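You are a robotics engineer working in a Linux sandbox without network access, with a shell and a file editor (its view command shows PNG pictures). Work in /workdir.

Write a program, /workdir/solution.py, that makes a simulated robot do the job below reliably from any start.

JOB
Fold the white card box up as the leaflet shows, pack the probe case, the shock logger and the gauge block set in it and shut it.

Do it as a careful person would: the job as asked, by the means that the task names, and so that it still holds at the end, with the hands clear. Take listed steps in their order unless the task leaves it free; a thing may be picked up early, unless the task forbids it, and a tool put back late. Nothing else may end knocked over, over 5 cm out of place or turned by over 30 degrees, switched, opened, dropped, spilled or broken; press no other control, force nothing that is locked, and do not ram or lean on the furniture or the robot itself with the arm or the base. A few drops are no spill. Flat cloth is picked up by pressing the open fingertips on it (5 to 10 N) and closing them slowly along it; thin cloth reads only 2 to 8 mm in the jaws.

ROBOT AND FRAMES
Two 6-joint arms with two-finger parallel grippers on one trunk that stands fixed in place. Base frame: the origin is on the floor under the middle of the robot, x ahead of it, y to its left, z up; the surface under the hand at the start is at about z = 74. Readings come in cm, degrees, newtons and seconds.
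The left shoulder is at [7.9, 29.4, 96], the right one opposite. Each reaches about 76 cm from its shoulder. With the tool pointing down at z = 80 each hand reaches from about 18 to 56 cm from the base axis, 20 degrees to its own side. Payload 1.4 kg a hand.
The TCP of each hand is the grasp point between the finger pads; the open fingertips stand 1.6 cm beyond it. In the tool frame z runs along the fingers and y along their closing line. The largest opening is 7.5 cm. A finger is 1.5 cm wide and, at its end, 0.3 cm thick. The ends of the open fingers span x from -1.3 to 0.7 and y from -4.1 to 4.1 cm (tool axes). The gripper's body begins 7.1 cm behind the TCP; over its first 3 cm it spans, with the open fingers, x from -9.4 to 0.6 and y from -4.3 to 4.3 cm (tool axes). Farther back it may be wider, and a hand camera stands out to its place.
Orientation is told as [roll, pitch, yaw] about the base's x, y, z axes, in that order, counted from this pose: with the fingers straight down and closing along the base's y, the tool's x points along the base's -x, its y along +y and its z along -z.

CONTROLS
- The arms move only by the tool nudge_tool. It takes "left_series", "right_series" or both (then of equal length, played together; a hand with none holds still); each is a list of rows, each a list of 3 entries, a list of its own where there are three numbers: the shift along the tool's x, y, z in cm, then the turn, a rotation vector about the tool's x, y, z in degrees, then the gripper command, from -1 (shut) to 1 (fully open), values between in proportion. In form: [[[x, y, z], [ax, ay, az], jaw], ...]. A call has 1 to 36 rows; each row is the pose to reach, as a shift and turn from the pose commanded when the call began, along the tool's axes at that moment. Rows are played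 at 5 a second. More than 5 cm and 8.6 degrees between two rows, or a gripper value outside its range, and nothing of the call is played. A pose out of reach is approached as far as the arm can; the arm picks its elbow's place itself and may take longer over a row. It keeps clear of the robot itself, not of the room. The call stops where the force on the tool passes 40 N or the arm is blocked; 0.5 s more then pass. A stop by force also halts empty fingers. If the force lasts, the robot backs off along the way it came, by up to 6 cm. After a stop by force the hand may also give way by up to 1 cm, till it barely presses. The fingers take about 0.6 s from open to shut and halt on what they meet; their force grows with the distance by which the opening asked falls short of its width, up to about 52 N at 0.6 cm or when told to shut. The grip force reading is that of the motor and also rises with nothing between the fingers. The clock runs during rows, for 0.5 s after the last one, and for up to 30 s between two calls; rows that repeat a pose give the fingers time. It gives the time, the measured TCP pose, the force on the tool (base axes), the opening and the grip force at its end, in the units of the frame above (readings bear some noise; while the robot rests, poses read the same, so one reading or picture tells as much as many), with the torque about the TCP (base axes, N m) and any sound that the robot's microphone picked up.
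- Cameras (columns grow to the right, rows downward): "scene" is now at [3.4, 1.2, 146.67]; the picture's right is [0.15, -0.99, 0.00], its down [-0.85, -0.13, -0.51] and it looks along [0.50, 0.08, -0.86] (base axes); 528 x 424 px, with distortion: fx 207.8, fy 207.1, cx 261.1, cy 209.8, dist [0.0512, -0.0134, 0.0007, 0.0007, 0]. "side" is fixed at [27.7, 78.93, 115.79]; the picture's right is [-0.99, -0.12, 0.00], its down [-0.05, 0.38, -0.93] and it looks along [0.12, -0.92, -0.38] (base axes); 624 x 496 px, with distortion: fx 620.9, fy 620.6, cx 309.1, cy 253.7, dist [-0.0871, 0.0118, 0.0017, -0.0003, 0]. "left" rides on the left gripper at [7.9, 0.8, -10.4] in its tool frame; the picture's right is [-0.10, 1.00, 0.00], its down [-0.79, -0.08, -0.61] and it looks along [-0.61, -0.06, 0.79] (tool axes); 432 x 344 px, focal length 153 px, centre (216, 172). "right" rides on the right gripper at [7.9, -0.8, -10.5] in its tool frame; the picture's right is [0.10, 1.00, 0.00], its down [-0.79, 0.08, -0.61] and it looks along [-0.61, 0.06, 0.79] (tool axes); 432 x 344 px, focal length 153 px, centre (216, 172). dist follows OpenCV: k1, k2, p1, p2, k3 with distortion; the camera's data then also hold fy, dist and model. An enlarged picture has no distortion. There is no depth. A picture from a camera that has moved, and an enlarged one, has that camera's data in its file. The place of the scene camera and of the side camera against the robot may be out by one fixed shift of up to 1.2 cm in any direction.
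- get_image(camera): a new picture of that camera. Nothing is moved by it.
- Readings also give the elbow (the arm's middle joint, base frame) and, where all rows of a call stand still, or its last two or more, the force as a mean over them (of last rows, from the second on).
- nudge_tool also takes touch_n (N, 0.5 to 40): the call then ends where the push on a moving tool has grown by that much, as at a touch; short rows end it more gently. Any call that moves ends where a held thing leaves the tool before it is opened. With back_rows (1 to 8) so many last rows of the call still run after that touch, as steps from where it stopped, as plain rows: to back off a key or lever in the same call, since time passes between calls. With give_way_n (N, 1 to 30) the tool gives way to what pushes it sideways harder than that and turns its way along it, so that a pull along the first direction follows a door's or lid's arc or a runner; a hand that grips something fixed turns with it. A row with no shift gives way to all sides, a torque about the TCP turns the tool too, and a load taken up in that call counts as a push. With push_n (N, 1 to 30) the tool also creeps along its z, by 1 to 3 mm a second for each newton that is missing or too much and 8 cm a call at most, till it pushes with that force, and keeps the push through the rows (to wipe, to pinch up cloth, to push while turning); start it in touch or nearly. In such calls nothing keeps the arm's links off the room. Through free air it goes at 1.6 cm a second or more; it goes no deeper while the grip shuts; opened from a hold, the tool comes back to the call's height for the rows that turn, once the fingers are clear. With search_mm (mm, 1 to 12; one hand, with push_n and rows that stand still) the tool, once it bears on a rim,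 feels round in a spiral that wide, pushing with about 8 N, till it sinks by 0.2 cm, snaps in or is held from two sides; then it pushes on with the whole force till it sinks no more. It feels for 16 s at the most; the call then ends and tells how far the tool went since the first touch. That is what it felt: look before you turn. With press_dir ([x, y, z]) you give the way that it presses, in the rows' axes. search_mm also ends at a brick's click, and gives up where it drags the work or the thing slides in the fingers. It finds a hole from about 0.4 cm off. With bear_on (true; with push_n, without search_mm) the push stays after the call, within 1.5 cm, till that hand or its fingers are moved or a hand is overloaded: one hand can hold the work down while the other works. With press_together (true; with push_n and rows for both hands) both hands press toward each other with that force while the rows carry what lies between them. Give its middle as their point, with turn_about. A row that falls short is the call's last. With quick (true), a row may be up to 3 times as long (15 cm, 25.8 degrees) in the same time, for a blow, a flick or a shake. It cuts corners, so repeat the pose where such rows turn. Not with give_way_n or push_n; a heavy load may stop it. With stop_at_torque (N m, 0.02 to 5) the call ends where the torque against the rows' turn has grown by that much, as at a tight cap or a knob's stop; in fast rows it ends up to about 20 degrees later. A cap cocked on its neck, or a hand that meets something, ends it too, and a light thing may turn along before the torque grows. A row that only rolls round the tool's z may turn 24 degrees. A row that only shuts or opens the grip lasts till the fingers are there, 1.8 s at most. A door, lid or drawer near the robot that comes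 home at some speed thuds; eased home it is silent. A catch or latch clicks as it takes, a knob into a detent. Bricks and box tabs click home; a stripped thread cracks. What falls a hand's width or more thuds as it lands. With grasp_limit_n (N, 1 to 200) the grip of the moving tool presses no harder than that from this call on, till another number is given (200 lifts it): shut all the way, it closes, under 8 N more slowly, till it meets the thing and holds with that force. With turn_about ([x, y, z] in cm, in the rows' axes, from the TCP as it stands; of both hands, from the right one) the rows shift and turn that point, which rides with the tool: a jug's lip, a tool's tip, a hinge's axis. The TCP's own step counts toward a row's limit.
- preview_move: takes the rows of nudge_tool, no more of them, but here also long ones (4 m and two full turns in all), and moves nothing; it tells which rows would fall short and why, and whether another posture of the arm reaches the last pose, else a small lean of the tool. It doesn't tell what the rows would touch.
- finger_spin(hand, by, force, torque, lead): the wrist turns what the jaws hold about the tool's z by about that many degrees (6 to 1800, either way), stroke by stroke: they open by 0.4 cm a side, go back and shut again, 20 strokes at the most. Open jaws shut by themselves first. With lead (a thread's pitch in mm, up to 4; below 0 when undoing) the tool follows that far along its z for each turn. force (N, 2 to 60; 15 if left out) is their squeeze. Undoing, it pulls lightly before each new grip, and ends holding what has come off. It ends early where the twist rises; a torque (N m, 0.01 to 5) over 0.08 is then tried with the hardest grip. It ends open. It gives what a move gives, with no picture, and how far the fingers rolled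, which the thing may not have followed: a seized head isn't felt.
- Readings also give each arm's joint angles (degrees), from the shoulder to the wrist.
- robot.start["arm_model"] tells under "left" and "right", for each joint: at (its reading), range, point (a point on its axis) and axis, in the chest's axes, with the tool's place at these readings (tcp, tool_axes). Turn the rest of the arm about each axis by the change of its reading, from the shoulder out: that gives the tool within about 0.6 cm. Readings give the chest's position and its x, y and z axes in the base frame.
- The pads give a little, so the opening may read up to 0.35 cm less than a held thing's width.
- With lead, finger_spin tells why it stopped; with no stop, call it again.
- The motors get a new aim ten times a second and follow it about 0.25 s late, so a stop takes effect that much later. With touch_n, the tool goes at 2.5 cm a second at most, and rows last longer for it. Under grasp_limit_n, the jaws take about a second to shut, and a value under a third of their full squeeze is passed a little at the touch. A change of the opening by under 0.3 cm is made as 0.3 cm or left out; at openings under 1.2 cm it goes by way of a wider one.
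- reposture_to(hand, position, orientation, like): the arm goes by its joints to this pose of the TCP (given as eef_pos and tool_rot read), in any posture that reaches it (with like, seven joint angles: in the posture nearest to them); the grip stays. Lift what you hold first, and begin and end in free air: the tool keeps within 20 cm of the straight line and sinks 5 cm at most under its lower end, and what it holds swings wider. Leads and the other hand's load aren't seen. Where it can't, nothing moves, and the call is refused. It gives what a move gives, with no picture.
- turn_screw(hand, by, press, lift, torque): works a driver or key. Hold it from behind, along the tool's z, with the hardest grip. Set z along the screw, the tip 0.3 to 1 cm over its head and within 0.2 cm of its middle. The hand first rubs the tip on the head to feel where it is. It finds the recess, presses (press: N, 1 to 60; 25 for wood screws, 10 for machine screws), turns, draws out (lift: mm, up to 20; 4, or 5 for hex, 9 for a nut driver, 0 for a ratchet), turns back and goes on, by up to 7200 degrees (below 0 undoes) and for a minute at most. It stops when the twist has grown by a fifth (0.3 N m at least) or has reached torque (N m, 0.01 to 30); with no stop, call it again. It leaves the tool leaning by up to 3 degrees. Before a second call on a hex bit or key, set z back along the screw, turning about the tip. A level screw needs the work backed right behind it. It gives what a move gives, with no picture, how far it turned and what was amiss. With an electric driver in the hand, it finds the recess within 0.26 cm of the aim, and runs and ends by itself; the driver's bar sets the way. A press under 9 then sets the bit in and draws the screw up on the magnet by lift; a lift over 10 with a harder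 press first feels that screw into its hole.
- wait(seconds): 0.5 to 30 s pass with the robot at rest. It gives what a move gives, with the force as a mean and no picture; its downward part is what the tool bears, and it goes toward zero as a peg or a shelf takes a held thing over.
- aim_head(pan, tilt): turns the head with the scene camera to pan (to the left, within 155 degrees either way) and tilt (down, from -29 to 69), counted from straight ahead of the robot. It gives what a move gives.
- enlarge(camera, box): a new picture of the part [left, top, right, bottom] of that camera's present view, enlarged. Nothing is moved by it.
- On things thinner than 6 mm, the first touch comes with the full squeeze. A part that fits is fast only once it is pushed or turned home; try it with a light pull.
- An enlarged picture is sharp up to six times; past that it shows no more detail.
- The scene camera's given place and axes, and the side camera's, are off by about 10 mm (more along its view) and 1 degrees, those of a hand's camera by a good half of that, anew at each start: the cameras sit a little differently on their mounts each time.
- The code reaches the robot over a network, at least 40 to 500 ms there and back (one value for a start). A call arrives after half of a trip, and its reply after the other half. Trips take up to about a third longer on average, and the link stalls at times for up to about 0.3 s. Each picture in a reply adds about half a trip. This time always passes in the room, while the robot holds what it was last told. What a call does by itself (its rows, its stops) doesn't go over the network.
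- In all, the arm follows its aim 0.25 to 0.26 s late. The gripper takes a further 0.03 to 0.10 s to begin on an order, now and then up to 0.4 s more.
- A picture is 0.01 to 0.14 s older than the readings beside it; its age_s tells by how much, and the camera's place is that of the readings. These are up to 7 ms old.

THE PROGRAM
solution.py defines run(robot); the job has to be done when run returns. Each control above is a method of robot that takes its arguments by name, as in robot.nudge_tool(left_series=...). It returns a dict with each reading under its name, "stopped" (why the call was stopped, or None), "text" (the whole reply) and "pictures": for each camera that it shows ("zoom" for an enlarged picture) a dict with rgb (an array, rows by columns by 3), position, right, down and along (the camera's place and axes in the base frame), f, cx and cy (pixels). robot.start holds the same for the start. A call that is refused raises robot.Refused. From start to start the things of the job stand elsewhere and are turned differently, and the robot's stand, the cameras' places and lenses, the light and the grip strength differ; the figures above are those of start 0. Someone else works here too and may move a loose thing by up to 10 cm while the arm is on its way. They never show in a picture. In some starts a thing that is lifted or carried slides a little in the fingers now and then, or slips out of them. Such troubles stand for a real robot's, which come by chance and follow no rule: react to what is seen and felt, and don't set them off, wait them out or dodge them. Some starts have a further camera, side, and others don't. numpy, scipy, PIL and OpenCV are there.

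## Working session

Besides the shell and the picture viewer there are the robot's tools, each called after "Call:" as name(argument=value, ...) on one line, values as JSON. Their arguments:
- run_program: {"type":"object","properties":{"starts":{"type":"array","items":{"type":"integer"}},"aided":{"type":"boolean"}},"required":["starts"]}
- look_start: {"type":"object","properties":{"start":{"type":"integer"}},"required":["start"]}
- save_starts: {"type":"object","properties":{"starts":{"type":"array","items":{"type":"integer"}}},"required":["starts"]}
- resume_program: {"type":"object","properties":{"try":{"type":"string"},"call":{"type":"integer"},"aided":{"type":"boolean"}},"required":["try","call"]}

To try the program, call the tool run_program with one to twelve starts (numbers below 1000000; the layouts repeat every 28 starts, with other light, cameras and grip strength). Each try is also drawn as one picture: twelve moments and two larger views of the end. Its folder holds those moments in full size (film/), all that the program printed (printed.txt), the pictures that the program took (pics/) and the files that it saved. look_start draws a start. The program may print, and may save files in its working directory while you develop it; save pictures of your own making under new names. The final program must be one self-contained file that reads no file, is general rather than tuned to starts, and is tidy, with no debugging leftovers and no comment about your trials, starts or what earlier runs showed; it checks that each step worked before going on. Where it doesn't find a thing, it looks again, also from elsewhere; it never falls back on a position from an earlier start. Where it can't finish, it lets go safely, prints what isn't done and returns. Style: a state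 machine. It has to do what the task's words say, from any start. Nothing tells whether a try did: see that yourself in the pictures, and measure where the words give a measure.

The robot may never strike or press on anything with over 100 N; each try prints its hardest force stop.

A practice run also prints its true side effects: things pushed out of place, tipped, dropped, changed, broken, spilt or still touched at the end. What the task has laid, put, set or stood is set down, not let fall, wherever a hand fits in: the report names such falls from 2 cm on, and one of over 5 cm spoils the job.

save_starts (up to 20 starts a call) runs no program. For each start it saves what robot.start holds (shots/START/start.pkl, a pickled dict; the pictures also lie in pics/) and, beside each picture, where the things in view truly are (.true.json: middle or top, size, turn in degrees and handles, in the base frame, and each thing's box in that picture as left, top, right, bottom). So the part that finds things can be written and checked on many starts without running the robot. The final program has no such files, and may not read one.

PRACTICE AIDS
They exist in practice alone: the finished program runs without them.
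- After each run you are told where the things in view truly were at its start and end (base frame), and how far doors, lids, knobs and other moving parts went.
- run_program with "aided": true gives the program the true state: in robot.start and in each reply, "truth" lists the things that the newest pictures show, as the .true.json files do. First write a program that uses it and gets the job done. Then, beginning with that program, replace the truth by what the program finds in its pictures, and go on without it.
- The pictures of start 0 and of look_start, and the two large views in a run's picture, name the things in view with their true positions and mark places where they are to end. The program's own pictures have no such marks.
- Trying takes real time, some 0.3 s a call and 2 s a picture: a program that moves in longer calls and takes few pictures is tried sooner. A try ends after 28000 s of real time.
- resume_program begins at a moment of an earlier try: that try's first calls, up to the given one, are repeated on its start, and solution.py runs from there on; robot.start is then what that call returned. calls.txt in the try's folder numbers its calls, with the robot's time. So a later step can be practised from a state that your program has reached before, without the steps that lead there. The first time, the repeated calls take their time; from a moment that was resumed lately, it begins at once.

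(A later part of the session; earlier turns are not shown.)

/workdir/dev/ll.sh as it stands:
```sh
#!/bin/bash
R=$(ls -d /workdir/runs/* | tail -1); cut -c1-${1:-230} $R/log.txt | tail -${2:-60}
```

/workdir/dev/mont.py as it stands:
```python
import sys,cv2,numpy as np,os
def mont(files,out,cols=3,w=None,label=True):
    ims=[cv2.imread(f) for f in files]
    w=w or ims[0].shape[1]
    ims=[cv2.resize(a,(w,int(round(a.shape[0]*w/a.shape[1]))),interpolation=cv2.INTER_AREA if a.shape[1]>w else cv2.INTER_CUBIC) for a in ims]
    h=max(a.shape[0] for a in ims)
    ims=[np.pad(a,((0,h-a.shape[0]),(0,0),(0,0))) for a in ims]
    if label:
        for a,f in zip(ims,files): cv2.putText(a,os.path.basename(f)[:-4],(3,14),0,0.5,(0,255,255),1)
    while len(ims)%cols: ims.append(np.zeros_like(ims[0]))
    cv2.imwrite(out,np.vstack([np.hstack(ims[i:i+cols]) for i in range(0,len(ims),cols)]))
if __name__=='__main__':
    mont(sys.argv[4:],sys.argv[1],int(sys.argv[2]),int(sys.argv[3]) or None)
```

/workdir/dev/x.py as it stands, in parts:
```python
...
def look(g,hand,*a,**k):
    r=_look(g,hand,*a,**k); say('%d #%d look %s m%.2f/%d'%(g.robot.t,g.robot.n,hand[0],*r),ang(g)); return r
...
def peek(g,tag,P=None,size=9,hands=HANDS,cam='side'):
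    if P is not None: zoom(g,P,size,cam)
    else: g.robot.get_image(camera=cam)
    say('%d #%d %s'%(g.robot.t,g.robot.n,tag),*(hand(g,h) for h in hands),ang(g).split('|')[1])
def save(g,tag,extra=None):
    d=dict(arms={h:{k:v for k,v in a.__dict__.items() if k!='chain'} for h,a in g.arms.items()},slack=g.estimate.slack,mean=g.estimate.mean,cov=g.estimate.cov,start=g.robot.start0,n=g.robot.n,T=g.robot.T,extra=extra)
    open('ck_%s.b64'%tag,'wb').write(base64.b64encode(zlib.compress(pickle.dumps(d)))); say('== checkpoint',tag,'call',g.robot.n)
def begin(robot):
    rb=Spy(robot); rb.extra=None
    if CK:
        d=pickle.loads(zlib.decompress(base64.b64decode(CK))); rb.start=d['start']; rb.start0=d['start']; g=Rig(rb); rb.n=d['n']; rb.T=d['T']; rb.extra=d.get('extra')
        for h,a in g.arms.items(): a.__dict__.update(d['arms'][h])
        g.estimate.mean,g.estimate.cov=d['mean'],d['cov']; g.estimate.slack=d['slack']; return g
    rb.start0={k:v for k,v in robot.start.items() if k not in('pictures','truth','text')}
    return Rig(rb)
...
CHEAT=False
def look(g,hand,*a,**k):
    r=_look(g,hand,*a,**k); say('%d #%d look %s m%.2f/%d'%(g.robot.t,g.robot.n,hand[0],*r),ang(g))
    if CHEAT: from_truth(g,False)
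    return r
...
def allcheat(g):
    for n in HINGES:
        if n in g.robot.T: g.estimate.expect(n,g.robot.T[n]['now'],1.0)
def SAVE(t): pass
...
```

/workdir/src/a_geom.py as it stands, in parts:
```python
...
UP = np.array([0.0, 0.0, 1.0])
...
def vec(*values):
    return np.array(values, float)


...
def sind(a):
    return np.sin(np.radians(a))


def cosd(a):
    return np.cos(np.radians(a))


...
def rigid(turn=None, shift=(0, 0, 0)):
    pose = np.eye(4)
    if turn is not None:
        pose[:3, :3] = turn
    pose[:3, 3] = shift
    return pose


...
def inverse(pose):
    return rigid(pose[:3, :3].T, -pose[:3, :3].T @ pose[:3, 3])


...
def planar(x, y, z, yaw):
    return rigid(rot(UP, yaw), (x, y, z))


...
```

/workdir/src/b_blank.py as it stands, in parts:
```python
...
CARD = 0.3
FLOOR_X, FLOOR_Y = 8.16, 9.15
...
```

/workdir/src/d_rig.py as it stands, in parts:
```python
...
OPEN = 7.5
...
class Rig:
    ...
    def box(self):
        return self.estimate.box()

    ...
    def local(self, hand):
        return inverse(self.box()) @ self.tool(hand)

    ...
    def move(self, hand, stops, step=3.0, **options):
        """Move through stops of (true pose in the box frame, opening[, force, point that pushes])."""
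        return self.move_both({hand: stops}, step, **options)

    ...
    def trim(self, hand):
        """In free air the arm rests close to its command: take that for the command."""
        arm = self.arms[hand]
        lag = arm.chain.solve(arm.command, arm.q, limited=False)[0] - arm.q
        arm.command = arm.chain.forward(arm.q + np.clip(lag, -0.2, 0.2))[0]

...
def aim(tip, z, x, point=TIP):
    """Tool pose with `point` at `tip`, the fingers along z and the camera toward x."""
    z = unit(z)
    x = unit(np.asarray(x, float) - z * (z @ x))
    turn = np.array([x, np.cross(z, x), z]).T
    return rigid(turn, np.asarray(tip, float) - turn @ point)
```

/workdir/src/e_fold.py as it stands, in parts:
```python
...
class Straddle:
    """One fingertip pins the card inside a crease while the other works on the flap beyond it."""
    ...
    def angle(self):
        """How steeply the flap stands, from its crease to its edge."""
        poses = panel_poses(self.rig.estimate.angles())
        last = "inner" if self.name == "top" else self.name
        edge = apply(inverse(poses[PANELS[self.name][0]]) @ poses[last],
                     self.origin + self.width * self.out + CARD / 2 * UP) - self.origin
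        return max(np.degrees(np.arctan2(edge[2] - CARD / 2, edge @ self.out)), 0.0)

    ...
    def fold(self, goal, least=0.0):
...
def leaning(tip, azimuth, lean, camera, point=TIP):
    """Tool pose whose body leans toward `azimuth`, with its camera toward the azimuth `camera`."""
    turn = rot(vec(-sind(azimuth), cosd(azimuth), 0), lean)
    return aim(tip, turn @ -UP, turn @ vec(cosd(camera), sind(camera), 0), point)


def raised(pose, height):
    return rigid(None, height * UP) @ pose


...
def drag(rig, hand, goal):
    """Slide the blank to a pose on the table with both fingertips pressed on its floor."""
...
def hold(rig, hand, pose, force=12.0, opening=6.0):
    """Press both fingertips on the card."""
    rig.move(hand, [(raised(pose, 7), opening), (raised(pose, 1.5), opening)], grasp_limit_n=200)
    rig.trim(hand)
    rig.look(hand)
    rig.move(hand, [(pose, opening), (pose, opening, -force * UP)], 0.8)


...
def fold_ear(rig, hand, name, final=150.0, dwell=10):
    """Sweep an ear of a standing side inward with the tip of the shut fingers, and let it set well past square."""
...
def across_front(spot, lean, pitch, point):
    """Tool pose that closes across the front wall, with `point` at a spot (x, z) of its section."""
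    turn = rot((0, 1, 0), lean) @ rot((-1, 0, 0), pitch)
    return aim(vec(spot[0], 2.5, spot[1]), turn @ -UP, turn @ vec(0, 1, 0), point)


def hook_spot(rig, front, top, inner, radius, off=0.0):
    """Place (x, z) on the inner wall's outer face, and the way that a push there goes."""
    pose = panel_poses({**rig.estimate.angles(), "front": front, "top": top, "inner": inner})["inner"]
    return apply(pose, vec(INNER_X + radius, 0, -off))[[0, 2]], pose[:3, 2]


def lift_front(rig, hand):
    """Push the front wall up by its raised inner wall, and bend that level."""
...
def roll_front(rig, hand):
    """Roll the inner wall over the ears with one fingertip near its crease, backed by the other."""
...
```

```bash
cd /workdir; cat src/e_fold.py; cat dev/x.py; cat /tmp/e.py; cat dev/build.sh dev/l2.sh dev/last.sh
```

```text
# ---------------------------------------------------------------- raising a flap that lies flat

class Straddle:
    """One fingertip pins the card inside a crease while the other works on the flap beyond it."""

    PRESS = 18.0

    def __init__(self, rig, hand, name, along, width, camera_side, pitch=0.0, room=5.2):
        self.rig, self.hand, self.name, self.width, self.room = rig, hand, name, width, room
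        self.out = vec(*PANELS[name][2], 0)
        self.across = np.asarray(camera_side, float)
        self.origin = crease(name)[0] * (1, 1, 0) + along * np.abs(self.across)
        self.outer = np.sign(np.cross(-UP, self.across) @ self.out)
        self.pitch = pitch

    def pose(self, inset, height, roll, opening):
        tip = self.origin - inset * self.out + (height + 0.2 * sind(max(roll, 0)) + 0.55 * sind(abs(self.pitch))) * UP
        down = sind(roll) * self.out - cosd(roll) * UP
        return aim(tip, cosd(self.pitch) * down - sind(self.pitch) * self.across, self.across,
                   vec(0, -self.outer * opening / 2, 1.6))

    def pinned(self, inset, roll, opening, jaw, share=0.0):
        """A stop that presses the inner tip down; `share` of the load goes to the outer one."""
        point = vec(0, self.outer * opening * (share - 0.5), 1.6)
        return self.pose(inset, CARD, roll, opening), jaw, -self.PRESS * UP, point

    def inset(self):
        tip = vec(0, -self.outer * self.rig.arms[self.hand].opening / 2, 1.6)
        return (self.origin - apply(self.rig.local(self.hand), tip)) @ self.out

    def angle(self):
        """How steeply the flap stands, from its crease to its edge."""
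        poses = panel_poses(self.rig.estimate.angles())
        last = "inner" if self.name == "top" else self.name
        edge = apply(inverse(poses[PANELS[self.name][0]]) @ poses[last],
                     self.origin + self.width * self.out + CARD / 2 * UP) - self.origin
        return max(np.degrees(np.arctan2(edge[2] - CARD / 2, edge @ self.out)), 0.0)

    def hover(self, bounds=None):
        self.rig.move(self.hand, [(self.pose(min(6.0, self.room), 7.5, 0, OPEN), OPEN)], grasp_limit_n=200)
        if bounds and self.name == "top":
            self.rig.estimate.expect("inner", self.rig.angle("inner"), 12.0)
        self.rig.look(self.hand, bounds and {self.name: bounds})

    def approach(self, inset, height, roll):
        self.rig.move(self.hand, [(self.pose(inset, height + lift, roll, OPEN), OPEN) for lift in (2.0, 0.0)], 2.0)
        self.rig.trim(self.hand)
        self.rig.look(self.hand)

    def stroke(self, least=0.0):
        """Straddle the flap, squeeze it and roll about the inner tip, once."""
        rig, hand, arm = self.rig, self.hand, self.rig.arms[self.hand]
        angle = self.angle()
        flat = angle < 4
        reach = self.width * cosd(angle)
        inset = min(4.4, self.room, OPEN - reach - (0.7 if flat else 1.1))
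        start = -2.3 if angle < 20 else 0.0
        end, squeeze = (25.0, 18.0) if flat else (38.0, 11.0)
        self.approach(inset, 0.8 + self.width * sind(angle), start)
        down = self.pinned(inset, start, OPEN, OPEN, 0.25 * flat)
        rig.move(hand, [(self.pose(inset, CARD, start, OPEN), OPEN), down], 0.8)
        inset = self.inset()
        span = inset + reach
        stops = [(down[0], least, *down[2:]), self.pinned(inset, start, span, least, 0.25 * flat)]
        for roll in np.linspace(start, end, int((end - start) / 7.5) + 2)[1:]:
            stops.append(self.pinned(inset, roll, span - 1.5 * (roll / 38) ** 2, least))
        whole = rig.move(hand, stops + stops[-1:], 3.0, grasp_limit_n=squeeze)
        DBG(self, 'held')
        if whole and not least and angle > 18 and arm.opening > 1:
            inset = self.inset()
            rig.move(hand, [self.pinned(inset, end, opening, 0) for opening in (3.5, 2.5) + (1.5,) * 5],
                     3.0, grasp_limit_n=30)
            DBG(self, 'pinched')
        inset, opening = self.inset(), arm.opening
        rig.move(hand, [(self.pose(inset, 0.6, end, opening), opening)] * 2
                 + [(self.pose(inset, 0.9, end, OPEN), OPEN)] * 3
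                 + [(self.pose(inset + 1.5, 5.0, end * 0.7, OPEN), OPEN)], 3.0)
        rig.disturb(1.0, 3.0)

    def overbend(self, crush=21.0):
        """Push a flap that stands steeply over and press it hard, so that it springs back to upright."""
        rig, hand = self.rig, self.hand
        radius, first = self.width - 1.0, self.angle()

        def pushing(angle, force=0.0, slant=0.0, off=0.0):
            roll = np.interp(angle, (80, 125), (0, 8))
            reach, height = (radius * vec(cosd(angle), sind(angle)) + (off + CARD / 2) * vec(sind(angle), -cosd(angle))
                             - OPEN * vec(cosd(roll), sind(roll)))
            return (self.pose(-reach, height + CARD / 2 - 0.2 * sind(roll), roll, OPEN), OPEN,
                    -force * (cosd(slant) * UP + sind(slant) * self.out), vec(0, self.outer * OPEN / 2, 1.6))

        start = pushing(first, off=1.2)[0]
        rig.move(hand, [(raised(start, 4), OPEN), (raised(start, 2), OPEN)], 2.0, grasp_limit_n=200)
        rig.trim(hand)
        rig.look(hand)
        rig.move(hand, [(start, OPEN)] + [pushing(angle, 3 * (angle - first) / (135 - first), 180 - angle)
                                          for angle in np.linspace(first, 135, 6)], 0.7)
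        DBG(self, '135')
        for stop in (pushing(137, 8, 35), pushing(140, 13, 30), pushing(143, 17, 27), pushing(148, crush, 25)):
            rig.move(hand, [stop] * 2, 0.6)
            DBG(self, 'crushed')
        rig.move(hand, [pushing(135), pushing(120), pushing(100), pushing(80), (raised(pushing(70)[0], 4), OPEN)], 1.0)
        rig.disturb(0.5, 1.5)

    def fold(self, goal, least=0.0):
        self.hover()
        for _ in range(9):
            if self.angle() >= goal:
                return
            if self.angle() < 48:
                self.stroke(least)
            else:
                self.overbend()
            self.hover((0, 111))
        raise Trouble("the %s does not rise" % self.name)


# ---------------------------------------------------------------- two hands

def leaning(tip, azimuth, lean, camera, point=TIP):
    """Tool pose whose body leans toward `azimuth`, with its camera toward the azimuth `camera`."""
    turn = rot(vec(-sind(azimuth), cosd(azimuth), 0), lean)
    return aim(tip, turn @ -UP, turn @ vec(cosd(camera), sind(camera), 0), point)


def raised(pose, height):
    return rigid(None, height * UP) @ pose


def bearing(rig, hand, point):
    """Azimuth (box frame) and distance from a point of the box to an arm's base."""
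    way = apply(inverse(rig.box()), rig.arms[hand].chain.points[0]) - point
    return np.degrees(np.arctan2(way[1], way[0])), np.hypot(way[0], way[1])


def drag(rig, hand, goal):
    """Slide the blank to a pose on the table with both fingertips pressed on its floor."""
    for _ in range(4):
        shift, turn = gap(rig.box(), goal)
        if shift < 1.2 and turn < 3:
            return
        camera = bearing(rig, hand, np.zeros(3))[0]
        spot = leaning(vec(0, 0, CARD), camera, 0, camera)
        rig.move(hand, [(raised(spot, 7), OPEN), (raised(spot, 2), OPEN)], grasp_limit_n=200)
        rig.trim(hand)
        rig.look(hand)
        step = inverse(rig.box()) @ goal
        pull = 4 * unit(step[:3, 3] + 1e-6) * min(1.0, shift / 2)
        stops = [(blend(np.eye(4), step, share) @ spot, OPEN, pull - 12 * UP) for share in (0.25, 0.5, 0.75, 1)]
        rig.move(hand, [(spot, OPEN), (spot, OPEN, -12 * UP)] + stops
                 + [(step @ spot, OPEN, -4 * UP), (raised(step @ spot, 1), OPEN), (raised(step @ spot, 7), OPEN)], 1.2)
        rig.estimate.mean[Estimate.BOX] = goal[0, 3], goal[1, 3], np.degrees(np.arctan2(goal[1, 0], goal[0, 0]))
        rig.disturb(1.5, 5)
        rig.look(hand)


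def hold(rig, hand, pose, force=12.0, opening=6.0):
    """Press both fingertips on the card."""
    rig.move(hand, [(raised(pose, 7), opening), (raised(pose, 1.5), opening)], grasp_limit_n=200)
    rig.trim(hand)
    rig.look(hand)
    rig.move(hand, [(pose, opening), (pose, opening, -force * UP)], 0.8)


def heading(azimuth):
    return vec(cosd(azimuth), sind(azimuth), 0)


def table(rows, key):
    """The rest of a table's row for this value of its first column."""
    rows = np.array(rows, float)
    return [np.interp(key, rows[:, 0], column) for column in rows.T[1:]]


def blade_contact(turn, direction, dip):
    """The point of the shut fingers, from their tip, that leads in a direction, up to a height above it."""
    t = np.linspace(0, 4, 17)
    edges = [np.c_[x, s * y, -t] for x, y in ((0.6 + 0 * t, 0.27 + 0.155 * t), (-0.55 - 0.93 * t, 0.3 + 0 * t))
             for s in (1, -1)]
    points = np.vstack(edges) @ turn.T
    points = points[points[:, 2] <= dip]
    lead = points @ direction
    weights = np.exp((lead - lead.max()) / 0.15)
    middle = weights @ points / weights.sum()
    return middle + direction * (lead.max() - middle @ direction)


# For the near and the far ear: its angle, the camera's azimuth and the tool's lean (slopes in x and y).
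EAR_ATTITUDES = {1: ((0, -12, 0.55, 0.25), (35, -35, 0.6, 0.0), (85, 5, 0.95, 0.05), (115, 20, 0.8, 0.0), (155, 25, 0.45, -0.15)),
                 -1: ((0, 18, 0.85, 0.0), (40, 45, 0.8, 0.35), (90, 0, 0.95, 0.1), (115, -20, 0.85, 0.2), (155, -25, 0.55, 0.35))}


def fold_ear(rig, hand, name, final=150.0, dwell=10):
    """Sweep an ear of a standing side inward with the tip of the shut fingers, and let it set well past square."""
    end, side = np.sign(PANELS[name][1][0]), 1 if name.endswith("+") else -1

    def pose(angle, clearance=0.0):
        ear = panel_poses({**rig.estimate.angles(), name: angle})[name]
        camera, *lean = table(EAR_ATTITUDES[side], angle)
        attitude = aim(np.zeros(3), vec(-end * lean[0], -lean[1], -1), heading(camera) * (end, 1, 1))
        spot = apply(ear, vec(end * (EAR_X + 4.5), side * (FLOOR_Y + 1.15), -clearance))
        return rigid(None, spot - blade_contact(attitude[:3, :3], ear[:3, 2], 1.2) * (1, 1, 0)) @ attitude

    first = rig.angle(name)
    rig.move(hand, [(raised(pose(first, 1.2), 6), 0), (raised(pose(first, 1.2), 4), 0)], grasp_limit_n=200)
    rig.trim(hand)
    rig.look(hand)
    sweep = [(pose(angle), 0) for angle in np.arange(final, first, -12)[::-1]]
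    rig.move(hand, [(pose(first, 1.2), 0)] + sweep[:4], 1.2)
    DBG(None, name)
    rig.move(hand, sweep[4:] + [(pose(final, -0.4), 0)], 1.2)
    rig.robot.wait(seconds=dwell)
    DBG(None, name)
    rig.move(hand, [(pose(angle), 0) for angle in (125, 105, 90, 78)] + [(raised(pose(75), 7), 0)], 1.5)
    rig.disturb(0.3, 1)
    rig.look(hand, {name: (-3, 110)})


def across_front(spot, lean, pitch, point):
    """Tool pose that closes across the front wall, with `point` at a spot (x, z) of its section."""
    turn = rot((0, 1, 0), lean) @ rot((-1, 0, 0), pitch)
    return aim(vec(spot[0], 2.5, spot[1]), turn @ -UP, turn @ vec(0, 1, 0), point)


def hook_spot(rig, front, top, inner, radius, off=0.0):
    """Place (x, z) on the inner wall's outer face, and the way that a push there goes."""
    pose = panel_poses({**rig.estimate.angles(), "front": front, "top": top, "inner": inner})["inner"]
    return apply(pose, vec(INNER_X + radius, 0, -off))[[0, 2]], pose[:3, 2]


def lift_front(rig, hand):
    """Push the front wall up by its raised inner wall, and bend that level."""
    def stop(spot, push=np.zeros(3)):
        return across_front(spot, 45, 20, TIP), 0, push

    rig.move(hand, [stop((20.5, 8)), stop((20, 3.5))], grasp_limit_n=200)
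    rig.trim(hand)
    rig.look(hand)
    rig.move(hand, [stop((19, 1.3)), stop((16.8, 1.3), vec(-1, 0, 0.7)), stop((15.4, 2.6), vec(-1.5, 0, 1))], 0.8)
    DBG(None, 'under')
    for front, top, inner, force in ((25, 8, 45, 2), (45, 10, 48, 2), (65, 12, 50, 2), (85, 14, 52, 2.5), (94, 20, 58, 3.5), (94, 28, 64, 4)):
        spot, way = hook_spot(rig, front, top, inner, 3.2, 0.25)
        rig.move(hand, [stop(spot, force * way)], 0.8)
        DBG(None, 'F%d h%d' % (front, top + inner))
    rig.move(hand, [stop((6.5, 8)), stop((10, 8.5)), stop((14, 9))], 1.5)
    rig.disturb(0.5, 1)
    rig.look(hand, {"front": (30, 80)})


def roll_front(rig, hand):
    """Roll the inner wall over the ears with one fingertip near its crease, backed by the other."""
    def rolling(front, top, inner, lean, off, press):
        spot, way = hook_spot(rig, front, top, inner, 2.0)
        outward = vec(sind(front), -cosd(front))
        depth = (vec(FLOOR_X, CARD / 2) - spot) @ outward + CARD / 2 + off
        opening = max(depth / (vec(cosd(lean), -sind(lean)) @ outward), 0.8)
        tip = vec(0, -opening / 2, 1.6)
        return across_front(spot, lean, 20, tip), opening, vec(0, 0, -press), tip

    start = across_front(hook_spot(rig, *(rig.angle(name) for name in ("front", "top", "inner")), 1.6)[0], 45, 20, vec(0, -1.5, 1.6))
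    rig.move(hand, [(rigid(None, (3, 0, 2)) @ start, 3.0), (rigid(None, (2, 0, 0)) @ start, 3.0)], grasp_limit_n=200)
    rig.trim(hand)
    rig.look(hand)
    rig.move(hand, [(start, 3.0)], 0.8)
    for a in ((80, 12, 40, 45, 1.0, 0), (92, 14, 45, 45, 1.0, 1.5), (92, 18, 58, 45, 0.8, 5), (85, 22, 65, 42, 0.6, 8), (82, 28, 72, 40, 0.6, 11),
              (74, 35, 75, 38, 0.5, 13), (74, 45, 80, 35, 0.3, 13), (82, 55, 82, 30, 0, 13), (86, 68, 84, 22, 0, 12), (88, 80, 86, 12, 0, 10), (90, 90, 90, 2, 0, 8)):
        stop = rolling(*a)
        rig.move(hand, [stop] * 2, 0.6)
        DBG(None, 'F%d h%d' % (a[0], a[1] + a[2]))
    SAVE('rolled', stop)
    rig.move(hand, [(stop[0], 0, -8 * UP)] * 3)
    DBG(None, 'shut')
    SAVE('shut', stop)
    rig.move(hand, [(stop[0], OPEN)] * 4 + [(raised(stop[0], 7), OPEN)], 1.5)
    DBG(None, 'free')


# ---- experiment helpers
import pickle, base64, zlib
np.set_printoptions(precision=2,suppress=True,linewidth=200)
LOG=open('log.txt','w')
def say(*a): print(*a,file=LOG); LOG.flush()
SHORT={'right side':'side+','left side':'side-','right front ear':'front ear+','left front ear':'front ear-','right back ear':'back ear+','left back ear':'back ear-','front wall':'front','wall top':'top','inner wall':'inner','back wall':'back','lid':'lid','lid flap':'flap','right lid wing':'wing+','left lid wing':'wing-'}
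ABB={'side+':'s+','side-':'s-','front ear+':'fe+','front ear-':'fe-','back ear+':'be+','back ear-':'be-','front':'F','top':'T','inner':'I','back':'B','lid':'L','flap':'fl','wing+':'w+','wing-':'w-'}
class Spy:
    def __init__(s,robot): s.rb=robot; s.start=robot.start; s.Refused=robot.Refused; s.T={}; s.t=0; s.n=0; s.fresh=set(); s.see(robot.start); s.pics={}
    def see(s,r):
        if r.get('truth'): s.fresh=set()
        for t in r.get('truth') or []:
            n=t['name'].replace('white card box ',''); s.T[SHORT.get(n,n)]=t; s.fresh.add(SHORT.get(n,n))
        s.t=r.get('t',s.t)
    def __getattr__(s,n):
        def f(**k):
            r=getattr(s.rb,n)(**k); s.n+=1; s.see(r); s.pics.update(r.get('pictures') or {})
            m=[l for l in r.get('text','').split('\n') if not l.startswith(('t:','left_','right_','chest','head pan','taken','stops so far','left joints allow','right joints allow','truth')) and 'times; it has' not in l and 'as much as was asked' not in l and l.strip()]
            if m: say('   >>',' / '.join(m)[:200])
            return r
        return f
def ang(g,names=None):
    T=g.robot.T; A=g.estimate.angles(); x,y,yaw=g.estimate.mean[:3]
    if 'white card box' not in T: return 'box %.1f %.1f y%d | '%(x,y,yaw)+' '.join('%s=%d'%(ABB[n],round(A[n])) for n in (names or HINGES) if abs(A[n])>1.5)
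    b=T['white card box']
    return 'box %.1f %.1f y%d t%d (%+.1f %+.1f %+d)| '%(*b['centre'][:2],b['yaw']%360-90,b['tilt'],x-b['centre'][0],y-b['centre'][1],round(wrap(yaw-b['yaw']+90)))+' '.join('%s=%d%s%s'%(ABB[n],round(T[n]['now']),'' if n in g.robot.fresh else '?','(%d)'%round(A[n]) if abs(A[n]-T[n]['now'])>3 else '') for n in (names or HINGES) if n in T and (abs(T[n]['now'])>2.5 or abs(A[n])>3))
def zoom(g,P,size=9,cam='side'):
    rb=g.robot
    if cam not in rb.pics: rb.get_image(camera=cam)
    v=View(rb.pics[cam]); c,d=v.project(v.reported,apply(g.box(),P)); w=size*v.f/d; H,W=v.light.shape
    rb.enlarge(camera=cam,box=[int(max(0,c[0]-w)),int(max(0,c[1]-w*.8)),int(min(W,c[0]+w)),int(min(H,c[1]+w*.8))])
def from_truth(g,box=True):
    T=g.robot.T; b=T['white card box']; E=g.estimate
    if box: E.mean[:3]=b['centre'][0],b['centre'][1],b['yaw']%360-90; E.cov[:3,:]=0; E.cov[:,:3]=0; E.cov[:3,:3]=np.diag([.01,.01,.2])
    for n in HINGES:
        if n in g.robot.fresh: E.expect(n,T[n]['now'],0.5)
_look=Rig.look
def look(g,hand,*a,**k):
    r=_look(g,hand,*a,**k); say('%d #%d look %s m%.2f/%d'%(g.robot.t,g.robot.n,hand[0],*r),ang(g)); return r
Rig.look=look
def tbox(g):
    b=g.robot.T.get('white card box')
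    return planar(*b['centre'][:2],74,b['yaw']-90) if b else g.box()
def hand(g,h):
    a=g.arms[h]; L=inverse(tbox(g))@g.tool(h); return '%s tips %s %s w%.1f g%.0f F%s'%(h[0],*(np.round(apply(L,vec(0,k*a.opening/2,1.6)),1) for k in (1,-1)),a.opening,a.grip,np.round(a.force@g.box()[:3,:3]).astype(int))
def peek(g,tag,P=None,size=9,hands=HANDS,cam='side'):
    if P is not None: zoom(g,P,size,cam)
    else: g.robot.get_image(camera=cam)
    say('%d #%d %s'%(g.robot.t,g.robot.n,tag),*(hand(g,h) for h in hands),ang(g).split('|')[1])
def save(g,tag,extra=None):
    d=dict(arms={h:{k:v for k,v in a.__dict__.items() if k!='chain'} for h,a in g.arms.items()},slack=g.estimate.slack,mean=g.estimate.mean,cov=g.estimate.cov,start=g.robot.start0,n=g.robot.n,T=g.robot.T,extra=extra)
    open('ck_%s.b64'%tag,'wb').write(base64.b64encode(zlib.compress(pickle.dumps(d)))); say('== checkpoint',tag,'call',g.robot.n)
def begin(robot):
    rb=Spy(robot); rb.extra=None
    if CK:
        d=pickle.loads(zlib.decompress(base64.b64decode(CK))); rb.start=d['start']; rb.start0=d['start']; g=Rig(rb); rb.n=d['n']; rb.T=d['T']; rb.extra=d.get('extra')
        for h,a in g.arms.items(): a.__dict__.update(d['arms'][h])
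        g.estimate.mean,g.estimate.cov=d['mean'],d['cov']; g.estimate.slack=d['slack']; return g
    rb.start0={k:v for k,v in robot.start.items() if k not in('pictures','truth','text')}
    return Rig(rb)
def DBG(*a): pass
CHEAT=False
def look(g,hand,*a,**k):
    r=_look(g,hand,*a,**k); say('%d #%d look %s m%.2f/%d'%(g.robot.t,g.robot.n,hand[0],*r),ang(g))
    if CHEAT: from_truth(g,False)
    return r
Rig.look=look
def allcheat(g):
    for n in HINGES:
        if n in g.robot.T: g.estimate.expect(n,g.robot.T[n]['now'],1.0)
def SAVE(t): pass
MV=open('moves.txt','w')
_play=Rig.play
def play(g,rows,**o):
    q0={h:g.arms[h].q.copy() for h in rows}; r=_play(g,rows,**o)
    for h,series in rows.items():
        a=g.arms[h]; qs=[a.chain.solve(p,a.q,limited=False)[0] for p,_ in series[-4:]]
        print(h,int(r),len(series),*np.round(np.r_[q0[h],qs[0],qs[-1],a.q,a.force],3),file=MV); MV.flush()
    return r
Rig.play=play
def run(robot):
    global DBG,CHEAT,SAVE
    g=begin(robot); rb=g.robot; CHEAT=True; allcheat(g); SAVE=lambda t,x=None: save(g,t,x)
    DBG=lambda s,t: peek(g,t,vec(8,0,3),14,['left'])
    p=leaning(vec(16,0,CARD),20,25,20)
    g.move('left',[(p,0),(raised(p,12),0)])
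    hold(g,'right',leaning(vec(-6,0,CARD+0.2),180,35,180))
    save(g,'held')
    fold_ear(g,'left','front ear+',150,10)
    fold_ear(g,'left','front ear-',135,30)
    peek(g,'end',vec(8,0,3),14,['left'])
    rb.wait(seconds=30)
    peek(g,'later',vec(8,0,3),14,['left'])
    save(g,'ears')
#!/bin/bash
# usage: build.sh [run_number tag]
cd /workdir
cat src/[a-x]_*.py dev/x.py /tmp/e.py > solution.py
if [ -n "$1" ]; then R=$(ls -d runs/$1* | head -1); echo "CK='$(cat $R/ck_$2.b64)'" >> solution.py; echo $R $(grep "== checkpoint $2 " $R/log.txt); else echo "CK=None" >> solution.py; fi
python3 -m py_compile solution.py
#!/bin/bash
/workdir/dev/ll.sh ${1:-190} 400 | awk '!/look/ || p!~/look/ {print} {p=$0}' | tail -${2:-60}
#!/bin/bash
# usage: last.sh cols width pattern [every]
R=$(ls -d /workdir/runs/* | tail -1); cd $R/pics
F=$(ls *${3:-zoom}*.png | grep -v '^000' | awk -v e=${4:-1} 'NR%e==0 || e==1' | tail -${5:-24})
python3 /workdir/dev/mont.py /tmp/a.png $1 $2 $F
```

```bash
cd /workdir; cat > /tmp/e.py <<'E'
def park(g,h):
    L=g.local(h); g.move(h,[(raised(L,4),OPEN)])
    g.move(h,[(inverse(g.box())@aim([26,30 if h=='left' else -30,95],-UP,[-1,0,0]),OPEN)])
def run(robot):
    global DBG,CHEAT,SAVE
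    g=begin(robot); rb=g.robot; CHEAT=True; allcheat(g); SAVE=lambda t,x=None: save(g,t,x)
    DBG=lambda s,t: peek(g,t,vec(10,0,3),14,['left'])
    fold_ear(g,'left','front ear+',152,10)
    fold_ear(g,'left','front ear-',160,10)
    peek(g,'end',vec(8,0,3),14,['left'])
    park(g,'left')
    g.move('right',[(raised(g.local('right'),10),OPEN)])
    save(g,'ears')
    DBG=lambda s,t: peek(g,t,vec(10,0,3),14,['right'])
    Straddle(g,'right','top',1.5,5.23,[0,1,0],pitch=10,room=3.8).fold(24,3.8)
    save(g,'hook')
    drag(g,'right',planar(40,-11.5,74,90))
    hold(g,'right',leaning(vec(-5,0,CARD),180,38,180),18)
    save(g,'hold')
    DBG=lambda s,t: peek(g,t,vec(10,0,3),12,['left'])
    lift_front(g,'left')
    save(g,'lifted')
E
dev/build.sh 062 held
```

```text
runs/062_start0 == checkpoint held call 172
```

Call:
resume_program(try="062_start0", call=172, aided=true)

```text
start 0: the program ran to its end; ended at 493 s after 86 calls; force stops 0; side effects: cal box is still touched; picture: runs/063_start0/film.png
truly, at the start (base frame, cm): white card box middle [39.1, -13.5, 74.1], turned 180.0 degrees; probe case middle [40.9, 23.1, 75.4], turned -91.0 degrees; white card box inside top [39.1, -13.7, 74.3], turned 180.0 degrees; shock logger middle [33.2, 22.9, 75.4], turned -84.0 degrees; gauge block set middle [48.6, 23.4, 75.3], turned -86.0 degrees; white card box right front ear middle [27.6, -2.6, 74.1], turned to -0.0 degrees (shut 90.0, open 0.0); white card box right side middle [27.5, -13.4, 74.1], turned to 0.0 degrees (shut 90.0, open 0.0); white card box front wall middle [39.2, -2.9, 74.1], turned to -0.0 degrees (shut 90.0, open 0.0); white card box wall top middle [39.2, -0.1, 74.1], turned to -0.0 degrees (shut 90.0, open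 0.0); goods tray middle [40.9, 23.1, 74.5], turned -88.0 degrees; white card box inner wall middle [39.2, 2.7, 74.1], turned to 0.0 degrees (shut 90.0, open 0.0); white card box right back ear middle [27.4, -24.0, 74.1], turned to 0.0 degrees (shut 90.0, open 0.0); white card box back wall middle [39.0, -24.1, 74.1], turned to -0.0 degrees (shut 90.0, open 0.0); white card box left front ear middle [50.8, -2.8, 74.1], turned to -0.0 degrees (shut 90.0, open 0.0); white card box left side middle [50.7, -13.6, 74.1], turned to 0.0 degrees (shut 90.0, open 0.0); white card box right lid wing middle [28.3, -34.4, 74.1], turned to 0.0 degrees (shut 90.0, open 0.0)
truly, at the end (base frame, cm): white card box middle [40.2, -12.8, 74.1], turned -180.0 degrees; probe case middle [40.9, 23.1, 75.4], turned -91.0 degrees; white card box inside top [40.2, -13.0, 74.3], turned -180.0 degrees; shock logger middle [33.2, 22.9, 75.4], turned -84.0 degrees; gauge block set middle [48.6, 23.4, 75.3], turned -86.0 degrees; white card box back wall middle [40.3, -23.4, 74.1], turned to 0.2 degrees (shut 90.0, open 0.0); white card box inner wall middle [40.1, -1.4, 80.9], turned to 32.6 degrees (shut 90.0, open 0.0); white card box wall top middle [40.1, -1.3, 78.2], turned to 12.3 degrees (shut 90.0, open 0.0); white card box front wall middle [40.1, -3.0, 76.0], turned to 49.9 degrees (shut 90.0, open 0.0); white card box right front ear middle [33.6, -5.0, 76.9], turned to 88.7 degrees (shut 90.0, open 0.0); white card box left back ear middle [50.1, -23.2, 76.5], turned to -11.2 degrees (shut 90.0, open 0.0); white card box right back ear middle [30.5, -23.4, 76.5], turned to -7.5 degrees (shut 90.0, open 0.0); white card box left side middle [49.5, -12.7, 76.6], turned to 85.5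 degrees (shut 90.0, open 0.0); white card box right side middle [30.8, -12.9, 76.6], turned to 83.7 degrees (shut 90.0, open 0.0); white card box left front ear middle [46.6, -5.1, 76.8], turned to 93.9 degrees (shut 90.0, open 0.0); white card box lid middle [40.3, -33.5, 74.2], turned to -0.2 degrees (shut 90.0, open 0.0)
truly, parts that move: white card box right front ear turns from 90 (shut) to 0 (open) degrees: -0 at the start, -7.4 to 148.8 on the way, 88.7 at the end; white card box right side turns from 90 (shut) to 0 (open) degrees: 0 at the start, 0 to 87.2 on the way, 83.7 at the end; white card box front wall turns from 90 (shut) to 0 (open) degrees: -0 at the start, -0.2 to 90.9 on the way, 49.9 at the end; white card box wall top turns from 90 (shut) to 0 (open) degrees: -0 at the start, -0.2 to 29 on the way, 12.3 at the end; white card box inner wall turns from 90 (shut) to 0 (open) degrees: 0 at the start, 0 to 65.2 on the way, 32.6 at the end; white card box right back ear turns from 90 (shut) to 0 (open) degrees: 0 at the start, -7.6 to 0 on the way, -7.5 at the end; white card box back wall turns from 90 (shut) to 0 (open) degrees: -0 at the start, -0.2 to 0.2 on the way, 0.2 at the end; white card box left front ear turns from 90 (shut) to 0 (open) degrees: -0 at the start, -11.3 to 157.7 on the way, 93.9 at the end
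```

```bash
cd /workdir; dev/l2.sh 190 60; dev/last.sh 4 400 zoom 1 12
```

```text
307 #174 look l m0.57/107 box 40.8 -14.5 y89 t0 (+0.3 +0.6 +1)| s+=86 fe+=-7 be+=-8 s-=87 fe-=-11? be-=-11
311 #177 front ear+ l tips [12.3  8.   1. ] [12.3  8.   1. ] w0.0 g38 F[2 2 2]  s+=87 fe+=18(-7) be+=-8 s-=87 fe-=-11? be-=-11
328 #180 front ear+ l tips [4.4 6.6 1.2] [4.4 6.6 1.2] w0.0 g38 F[-2 -4 -1]  s+=84 fe+=149(-7) be+=-8 s-=87 fe-=-11 be-=-11
332 #182 look l m0.61/109 box 40.9 -14.5 y89 t0 (+0.2 +0.4 +1)| s+=84 fe+=89(94) be+=-8 s-=87 fe-=-11 be-=-11
339 #186 front ear- l tips [12.  -8.7  0.8] [12.  -8.7  0.8] w0.0 g38 F[ 0 -4 -1]  s+=84 fe+=89 be+=-8 s-=87 fe-=23(-11) be-=-11
356 #189 front ear- l tips [ 3.9 -7.4  0.9] [ 3.9 -7.4  0.9] w0.0 g38 F[-4 -3  0]  s+=84 fe+=89 be+=-8 s-=85 fe-=157(-11) be-=-11
361 #191 look l m0.62/114 box 40.9 -14.5 y89 t0 (+0.6 +0.6 +1)| s+=84 fe+=89 be+=-8 s-=84 fe-=94(102) be-=-11
361 #192 end l tips [10.  -5.1  7.8] [10.  -5.1  7.8] w0.0 g38 F[-3 -4 -2]  s+=84 fe+=89 be+=-8 s-=84 fe-=94 be-=-11
== checkpoint ears call 195
372 #197 look r m0.75/120 box 40.8 -14.6 y89 t0 (+0.5 +0.7 +1)| s+=84 fe+=89 be+=-8 s-=84 fe-=94 be-=-11
385 #202 held r tips [17.7  1.6  2.3] [13.8  1.5  0.3] w4.4 g7 F[ 2  1 14]  T=9(0) I=23(0) s+=84 fe+=88 be+=-8 s-=84 fe-=94 be-=-11
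390 #205 look r m0.71/104 box 40.8 -14.5 y89 t0 (+0.6 +0.5 +1)| T=0(12) I=6(-2) s+=84 fe+=88 be+=-8 s-=84 fe-=94 be-=-11
404 #210 held r tips [17.   1.6  3.1] [13.3  1.5  0.1] w4.7 g5 F[ 3  0 14]  T=12(0) I=36(6) s+=84 fe+=88 be+=-8 s-=86 fe-=87(94) be-=-11
409 #213 look r m0.78/123 box 41.1 -15.5 y90 t0 (+0.4 +0.4 +1)| T=3(15) I=14(5) s+=84 fe+=88 be+=-8 s-=86 fe-=87(94) be-=-11
422 #218 held r tips [16.7  1.8  2.9] [13.2  1.7  0. ] w4.5 g1 F[-5 -3 18]  T=12(3) I=52(14) s+=84 fe+=88 be+=-8 s-=86 fe-=87 be-=-11
427 #221 look r m0.77/121 box 41.2 -16.6 y90 t0 (+0.3 +0.3 +1)| T=5(16) I=25(16) s+=84 fe+=88 be+=-8 s-=86 fe-=87 be-=-11
== checkpoint hook call 221
431 #223 look r m0.78/94 box 41.2 -16.6 y90 t0 (+0.1 +0.1 +1)| T=5 I=25 s+=84 fe+=88 be+=-8 s-=86 fe-=87 be-=-11
== checkpoint hold call 240
472 #242 look l m0.53/93 box 40.2 -12.8 y90 t0 (-0.0 -0.1 +1)| T=5 I=25 s+=84 fe+=88 be+=-8 s-=86 fe-=87 be-=-11
476 #244 under l tips [15.3  2.9  2.4] [15.3  2.9  2.4] w0.0 g38 F[3 0 0]  F=3(0) T=11(5) I=39(25) s+=84 fe+=88 be+=-8 s-=86 fe-=87 be-=-11
478 #246 F25 h53 l tips [14.6  3.1  4.5] [14.6  3.1  4.5] w0.0 g38 F[ 2  0 -3]  F=17(0) T=11(5) I=36(25) s+=84 fe+=88 be+=-8 s-=86 fe-=87 be-=-11
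480 #248 F45 h58 l tips [12.4  3.1  6.2] [12.4  3.1  6.2] w0.0 g39 F[4 2 0]  F=32(0) T=16(5) I=49(25) s+=84 fe+=88 be+=-8 s-=86 fe-=87 be-=-11
482 #250 F65 h62 l tips [9.  2.7 7.7] [9.  2.7 7.7] w0.0 g39 F[2 1 2]  F=62(0) T=15(5) I=45(25) s+=84 fe+=88 be+=-8 s-=86 fe-=87 be-=-11
485 #252 F85 h66 l tips [5.7 2.7 7.6] [5.7 2.7 7.6] w0.0 g39 F[2 1 3]  F=88(0) T=14(5) I=42(25) s+=84 fe+=89 be+=-8 s-=86 fe-=89 be-=-11
486 #254 F94 h78 l tips [4.8 2.7 6.2] [4.8 2.7 6.2] w0.0 g38 F[3 1 5]  F=91(0) T=26(5) I=58(25) s+=84 fe+=95(88) be+=-8 s-=86 fe-=98(87) be-=-11
488 #256 F94 h92 l tips [4.3 2.5 5.6] [4.3 2.5 5.6] w0.0 g39 F[ 0 -1  5]  F=91(0) T=29(5) I=65(25) s+=84 fe+=95(88) be+=-8 s-=86 fe-=98(87) be-=-11
492 #258 look l m0.41/30 box 40.2 -12.8 y90 t0 (-0.0 -0.1 +1)| F=50 T=12(5) I=33(25) s+=84 fe+=89 be+=-8 s-=86 fe-=94(87) be-=-11
== checkpoint lifted call 258
```

View /tmp/a.png

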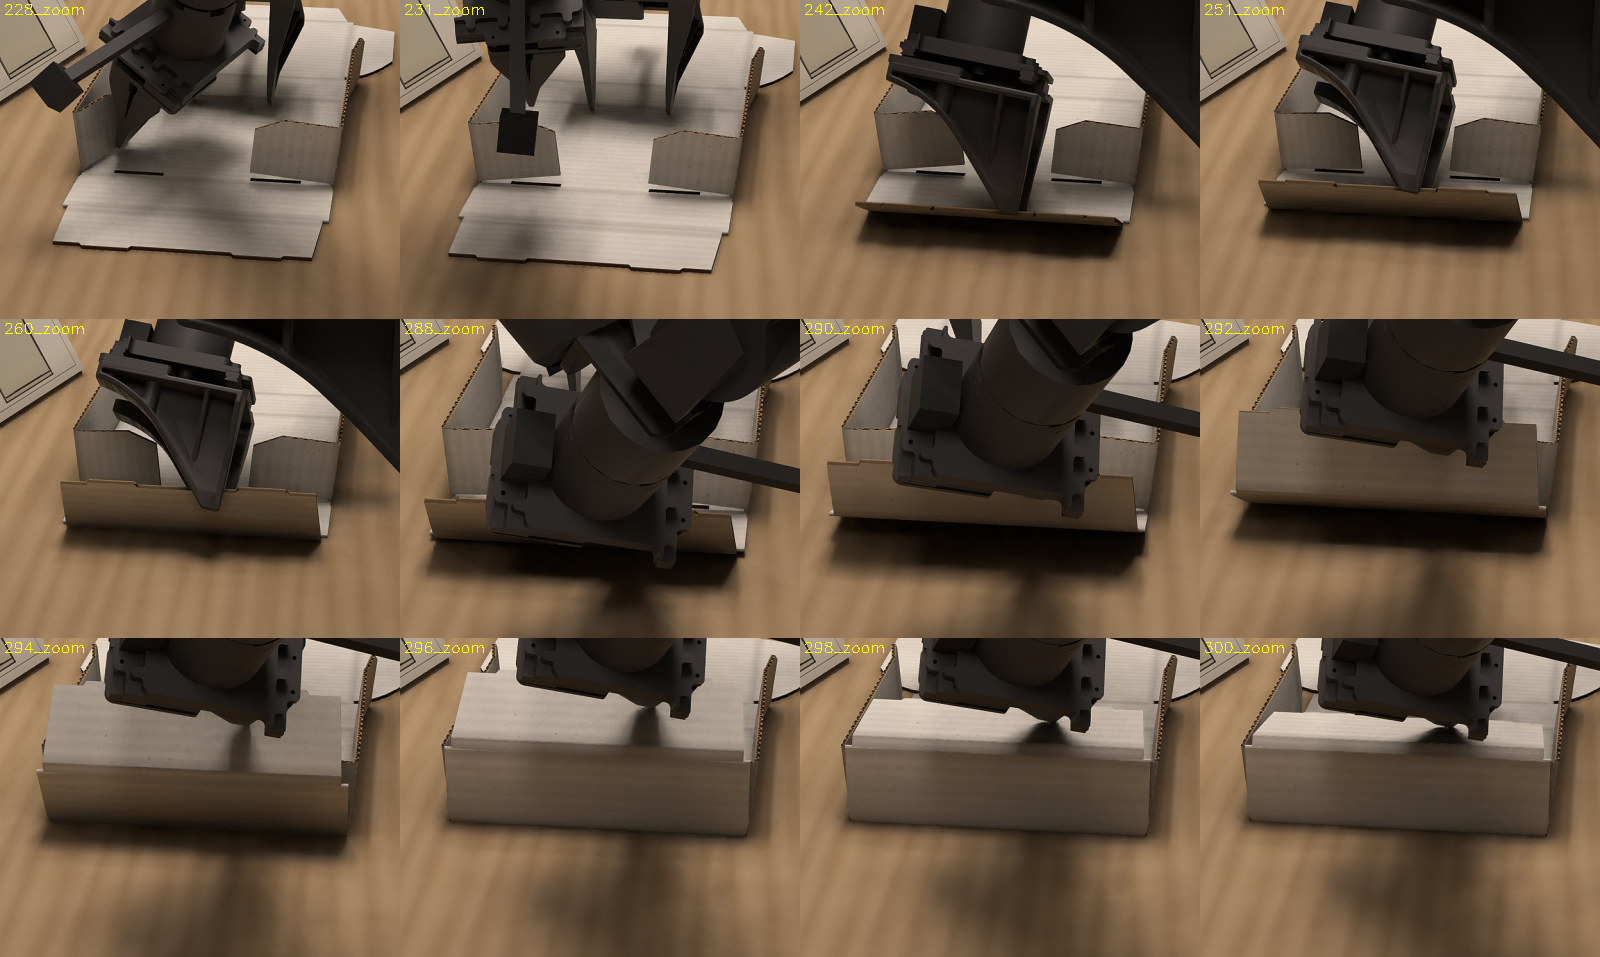

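```bash
cd /workdir
python3 - <<'E'
s=open('/workdir/src/e_fold.py').read()
i=s.index('def roll_front')
s=s[:i]+'''def roll_front(rig, hand, plan, radius=3.0):
    """Roll the inner wall over the ears with one fingertip, backed by the other."""
    def rolling(front, top, inner, lean, off, press, backing):
        spot, way = hook_spot(rig, front, top, inner, radius)
        outward = vec(sind(front), -cosd(front))
        depth = (vec(FLOOR_X, CARD / 2) - spot) @ outward + CARD / 2 + off
        opening = max(depth / (vec(cosd(lean), -sind(lean)) @ outward), 0.8)
        tip = vec(0, -opening / 2, 1.6)
        return across_front(spot, lean, 20, tip), opening, press * way - vec(backing, 0, 0), tip

    start = across_front(hook_spot(rig, *(rig.angle(name) for name in ("front", "top", "inner")), radius - 0.4)[0], 45, 20, vec(0, -2, 1.6))
    rig.move(hand, [(rigid(None, (3, 0, 2)) @ start, 4.0), (rigid(None, (2, 0, 0)) @ start, 4.0)], grasp_limit_n=200)
    rig.trim(hand)
    rig.look(hand)
    rig.move(hand, [(start, 4.0)], 0.8)
    for a in plan:
        stop = rolling(*a)
        rig.move(hand, [stop] * 2, 0.6)
        DBG(None, 'F%d h%d' % (a[0], a[1] + a[2]))
    SAVE('rolled', stop)
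    rig.move(hand, [(stop[0], 0, -8 * UP)] * 3)
    DBG(None, 'shut')
    SAVE('shut', stop)
    rig.move(hand, [(stop[0], OPEN)] * 4 + [(raised(stop[0], 7), OPEN)], 1.5)
    DBG(None, 'free')
'''
open('/workdir/src/e_fold.py','w').write(s)
E
cat > /tmp/e.py <<'E'
def run(robot):
    global DBG,CHEAT,SAVE
    g=begin(robot); rb=g.robot; CHEAT=True; allcheat(g); SAVE=lambda t,x=None: save(g,t,x)
    DBG=lambda s,t: peek(g,t,vec(8,0,3),12,['left'])
    roll_front(g,'left',((75,12,35,45,1.0,0,0),(90,14,42,45,1.0,2,0),(91,26,58,45,0.6,3,0),(91,32,68,42,0.2,4,1),(90,40,75,36,0,4,2),(90,50,80,30,0,4,4),(90,62,83,22,0,4,5),(90,75,85,12,0,4,6),(90,85,88,4,0,4,7),(90,90,90,0,0,4,8)))
E
dev/build.sh 063 lifted
```

```text
runs/063_start0 == checkpoint lifted call 258
```

Call:
resume_program(try="063_start0", call=258, aided=true)

```text
start 0: the program ran to its end; ended at 534 s after 32 calls; force stops 0; side effects: cal box is still touched; picture: runs/064_start0/film.png
truly, at the start (base frame, cm): white card box middle [39.1, -13.5, 74.1], turned 180.0 degrees; probe case middle [40.9, 23.1, 75.4], turned -91.0 degrees; white card box inside top [39.1, -13.7, 74.3], turned 180.0 degrees; shock logger middle [33.2, 22.9, 75.4], turned -84.0 degrees; gauge block set middle [48.6, 23.4, 75.3], turned -86.0 degrees; white card box right front ear middle [27.6, -2.6, 74.1], turned to -0.0 degrees (shut 90.0, open 0.0); white card box right side middle [27.5, -13.4, 74.1], turned to 0.0 degrees (shut 90.0, open 0.0); white card box front wall middle [39.2, -2.9, 74.1], turned to -0.0 degrees (shut 90.0, open 0.0); white card box wall top middle [39.2, -0.1, 74.1], turned to -0.0 degrees (shut 90.0, open 0.0); goods tray middle [40.9, 23.1, 74.5], turned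 -88.0 degrees; white card box inner wall middle [39.2, 2.7, 74.1], turned to 0.0 degrees (shut 90.0, open 0.0); white card box right back ear middle [27.4, -24.0, 74.1], turned to 0.0 degrees (shut 90.0, open 0.0); white card box back wall middle [39.0, -24.1, 74.1], turned to -0.0 degrees (shut 90.0, open 0.0); white card box left front ear middle [50.8, -2.8, 74.1], turned to -0.0 degrees (shut 90.0, open 0.0); white card box left side middle [50.7, -13.6, 74.1], turned to 0.0 degrees (shut 90.0, open 0.0); white card box right lid wing middle [28.3, -34.4, 74.1], turned to 0.0 degrees (shut 90.0, open 0.0)
truly, at the end (base frame, cm): white card box middle [40.1, -12.7, 74.1], turned -179.0 degrees; probe case middle [40.9, 23.1, 75.4], turned -91.0 degrees; white card box inside top [40.1, -12.9, 74.3], turned -179.0 degrees; shock logger middle [33.2, 22.9, 75.4], turned -84.0 degrees; gauge block set middle [48.6, 23.4, 75.3], turned -86.0 degrees; white card box back wall middle [40.2, -23.4, 74.1], turned to 0.1 degrees (shut 90.0, open 0.0); white card box inner wall middle [40.0, -3.6, 79.8], turned to 72.1 degrees (shut 90.0, open 0.0); white card box wall top middle [40.0, -1.5, 78.4], turned to 29.6 degrees (shut 90.0, open 0.0); white card box right front ear middle [33.7, -4.9, 76.8], turned to 88.4 degrees (shut 90.0, open 0.0); white card box front wall middle [40.0, -3.1, 76.1], turned to 52.1 degrees (shut 90.0, open 0.0); white card box left back ear middle [50.0, -23.2, 76.6], turned to -11.2 degrees (shut 90.0, open 0.0); white card box left side middle [49.4, -12.6, 76.6], turned to 87.1 degrees (shut 90.0, open 0.0); white card box right back ear middle [30.5, -23.4, 76.6], turned to -7.5 degrees (shut 90.0, open 0.0); white card box right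 side middle [30.8, -12.8, 76.6], turned to 86.0 degrees (shut 90.0, open 0.0); white card box left front ear middle [46.4, -4.8, 76.7], turned to 88.6 degrees (shut 90.0, open 0.0); white card box lid middle [40.3, -33.5, 74.2], turned to -0.1 degrees (shut 90.0, open 0.0)
truly, parts that move: white card box right front ear turns from 90 (shut) to 0 (open) degrees: -0 at the start, -7.4 to 148.8 on the way, 88.4 at the end; white card box right side turns from 90 (shut) to 0 (open) degrees: 0 at the start, 0 to 87.8 on the way, 86 at the end; white card box front wall turns from 90 (shut) to 0 (open) degrees: -0 at the start, -0.2 to 90.9 on the way, 52.1 at the end; white card box wall top turns from 90 (shut) to 0 (open) degrees: -0 at the start, -0.2 to 57.5 on the way, 29.6 at the end; white card box inner wall turns from 90 (shut) to 0 (open) degrees: 0 at the start, 0 to 122.7 on the way, 72.1 at the end; white card box right back ear turns from 90 (shut) to 0 (open) degrees: 0 at the start, -7.6 to 0 on the way, -7.5 at the end; white card box back wall turns from 90 (shut) to 0 (open) degrees: -0 at the start, -0.2 to 0.2 on the way, 0.1 at the end; white card box left front ear turns from 90 (shut) to 0 (open) degrees: -0 at the start, -11.3 to 157.7 on the way, 88.6 at the end
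```

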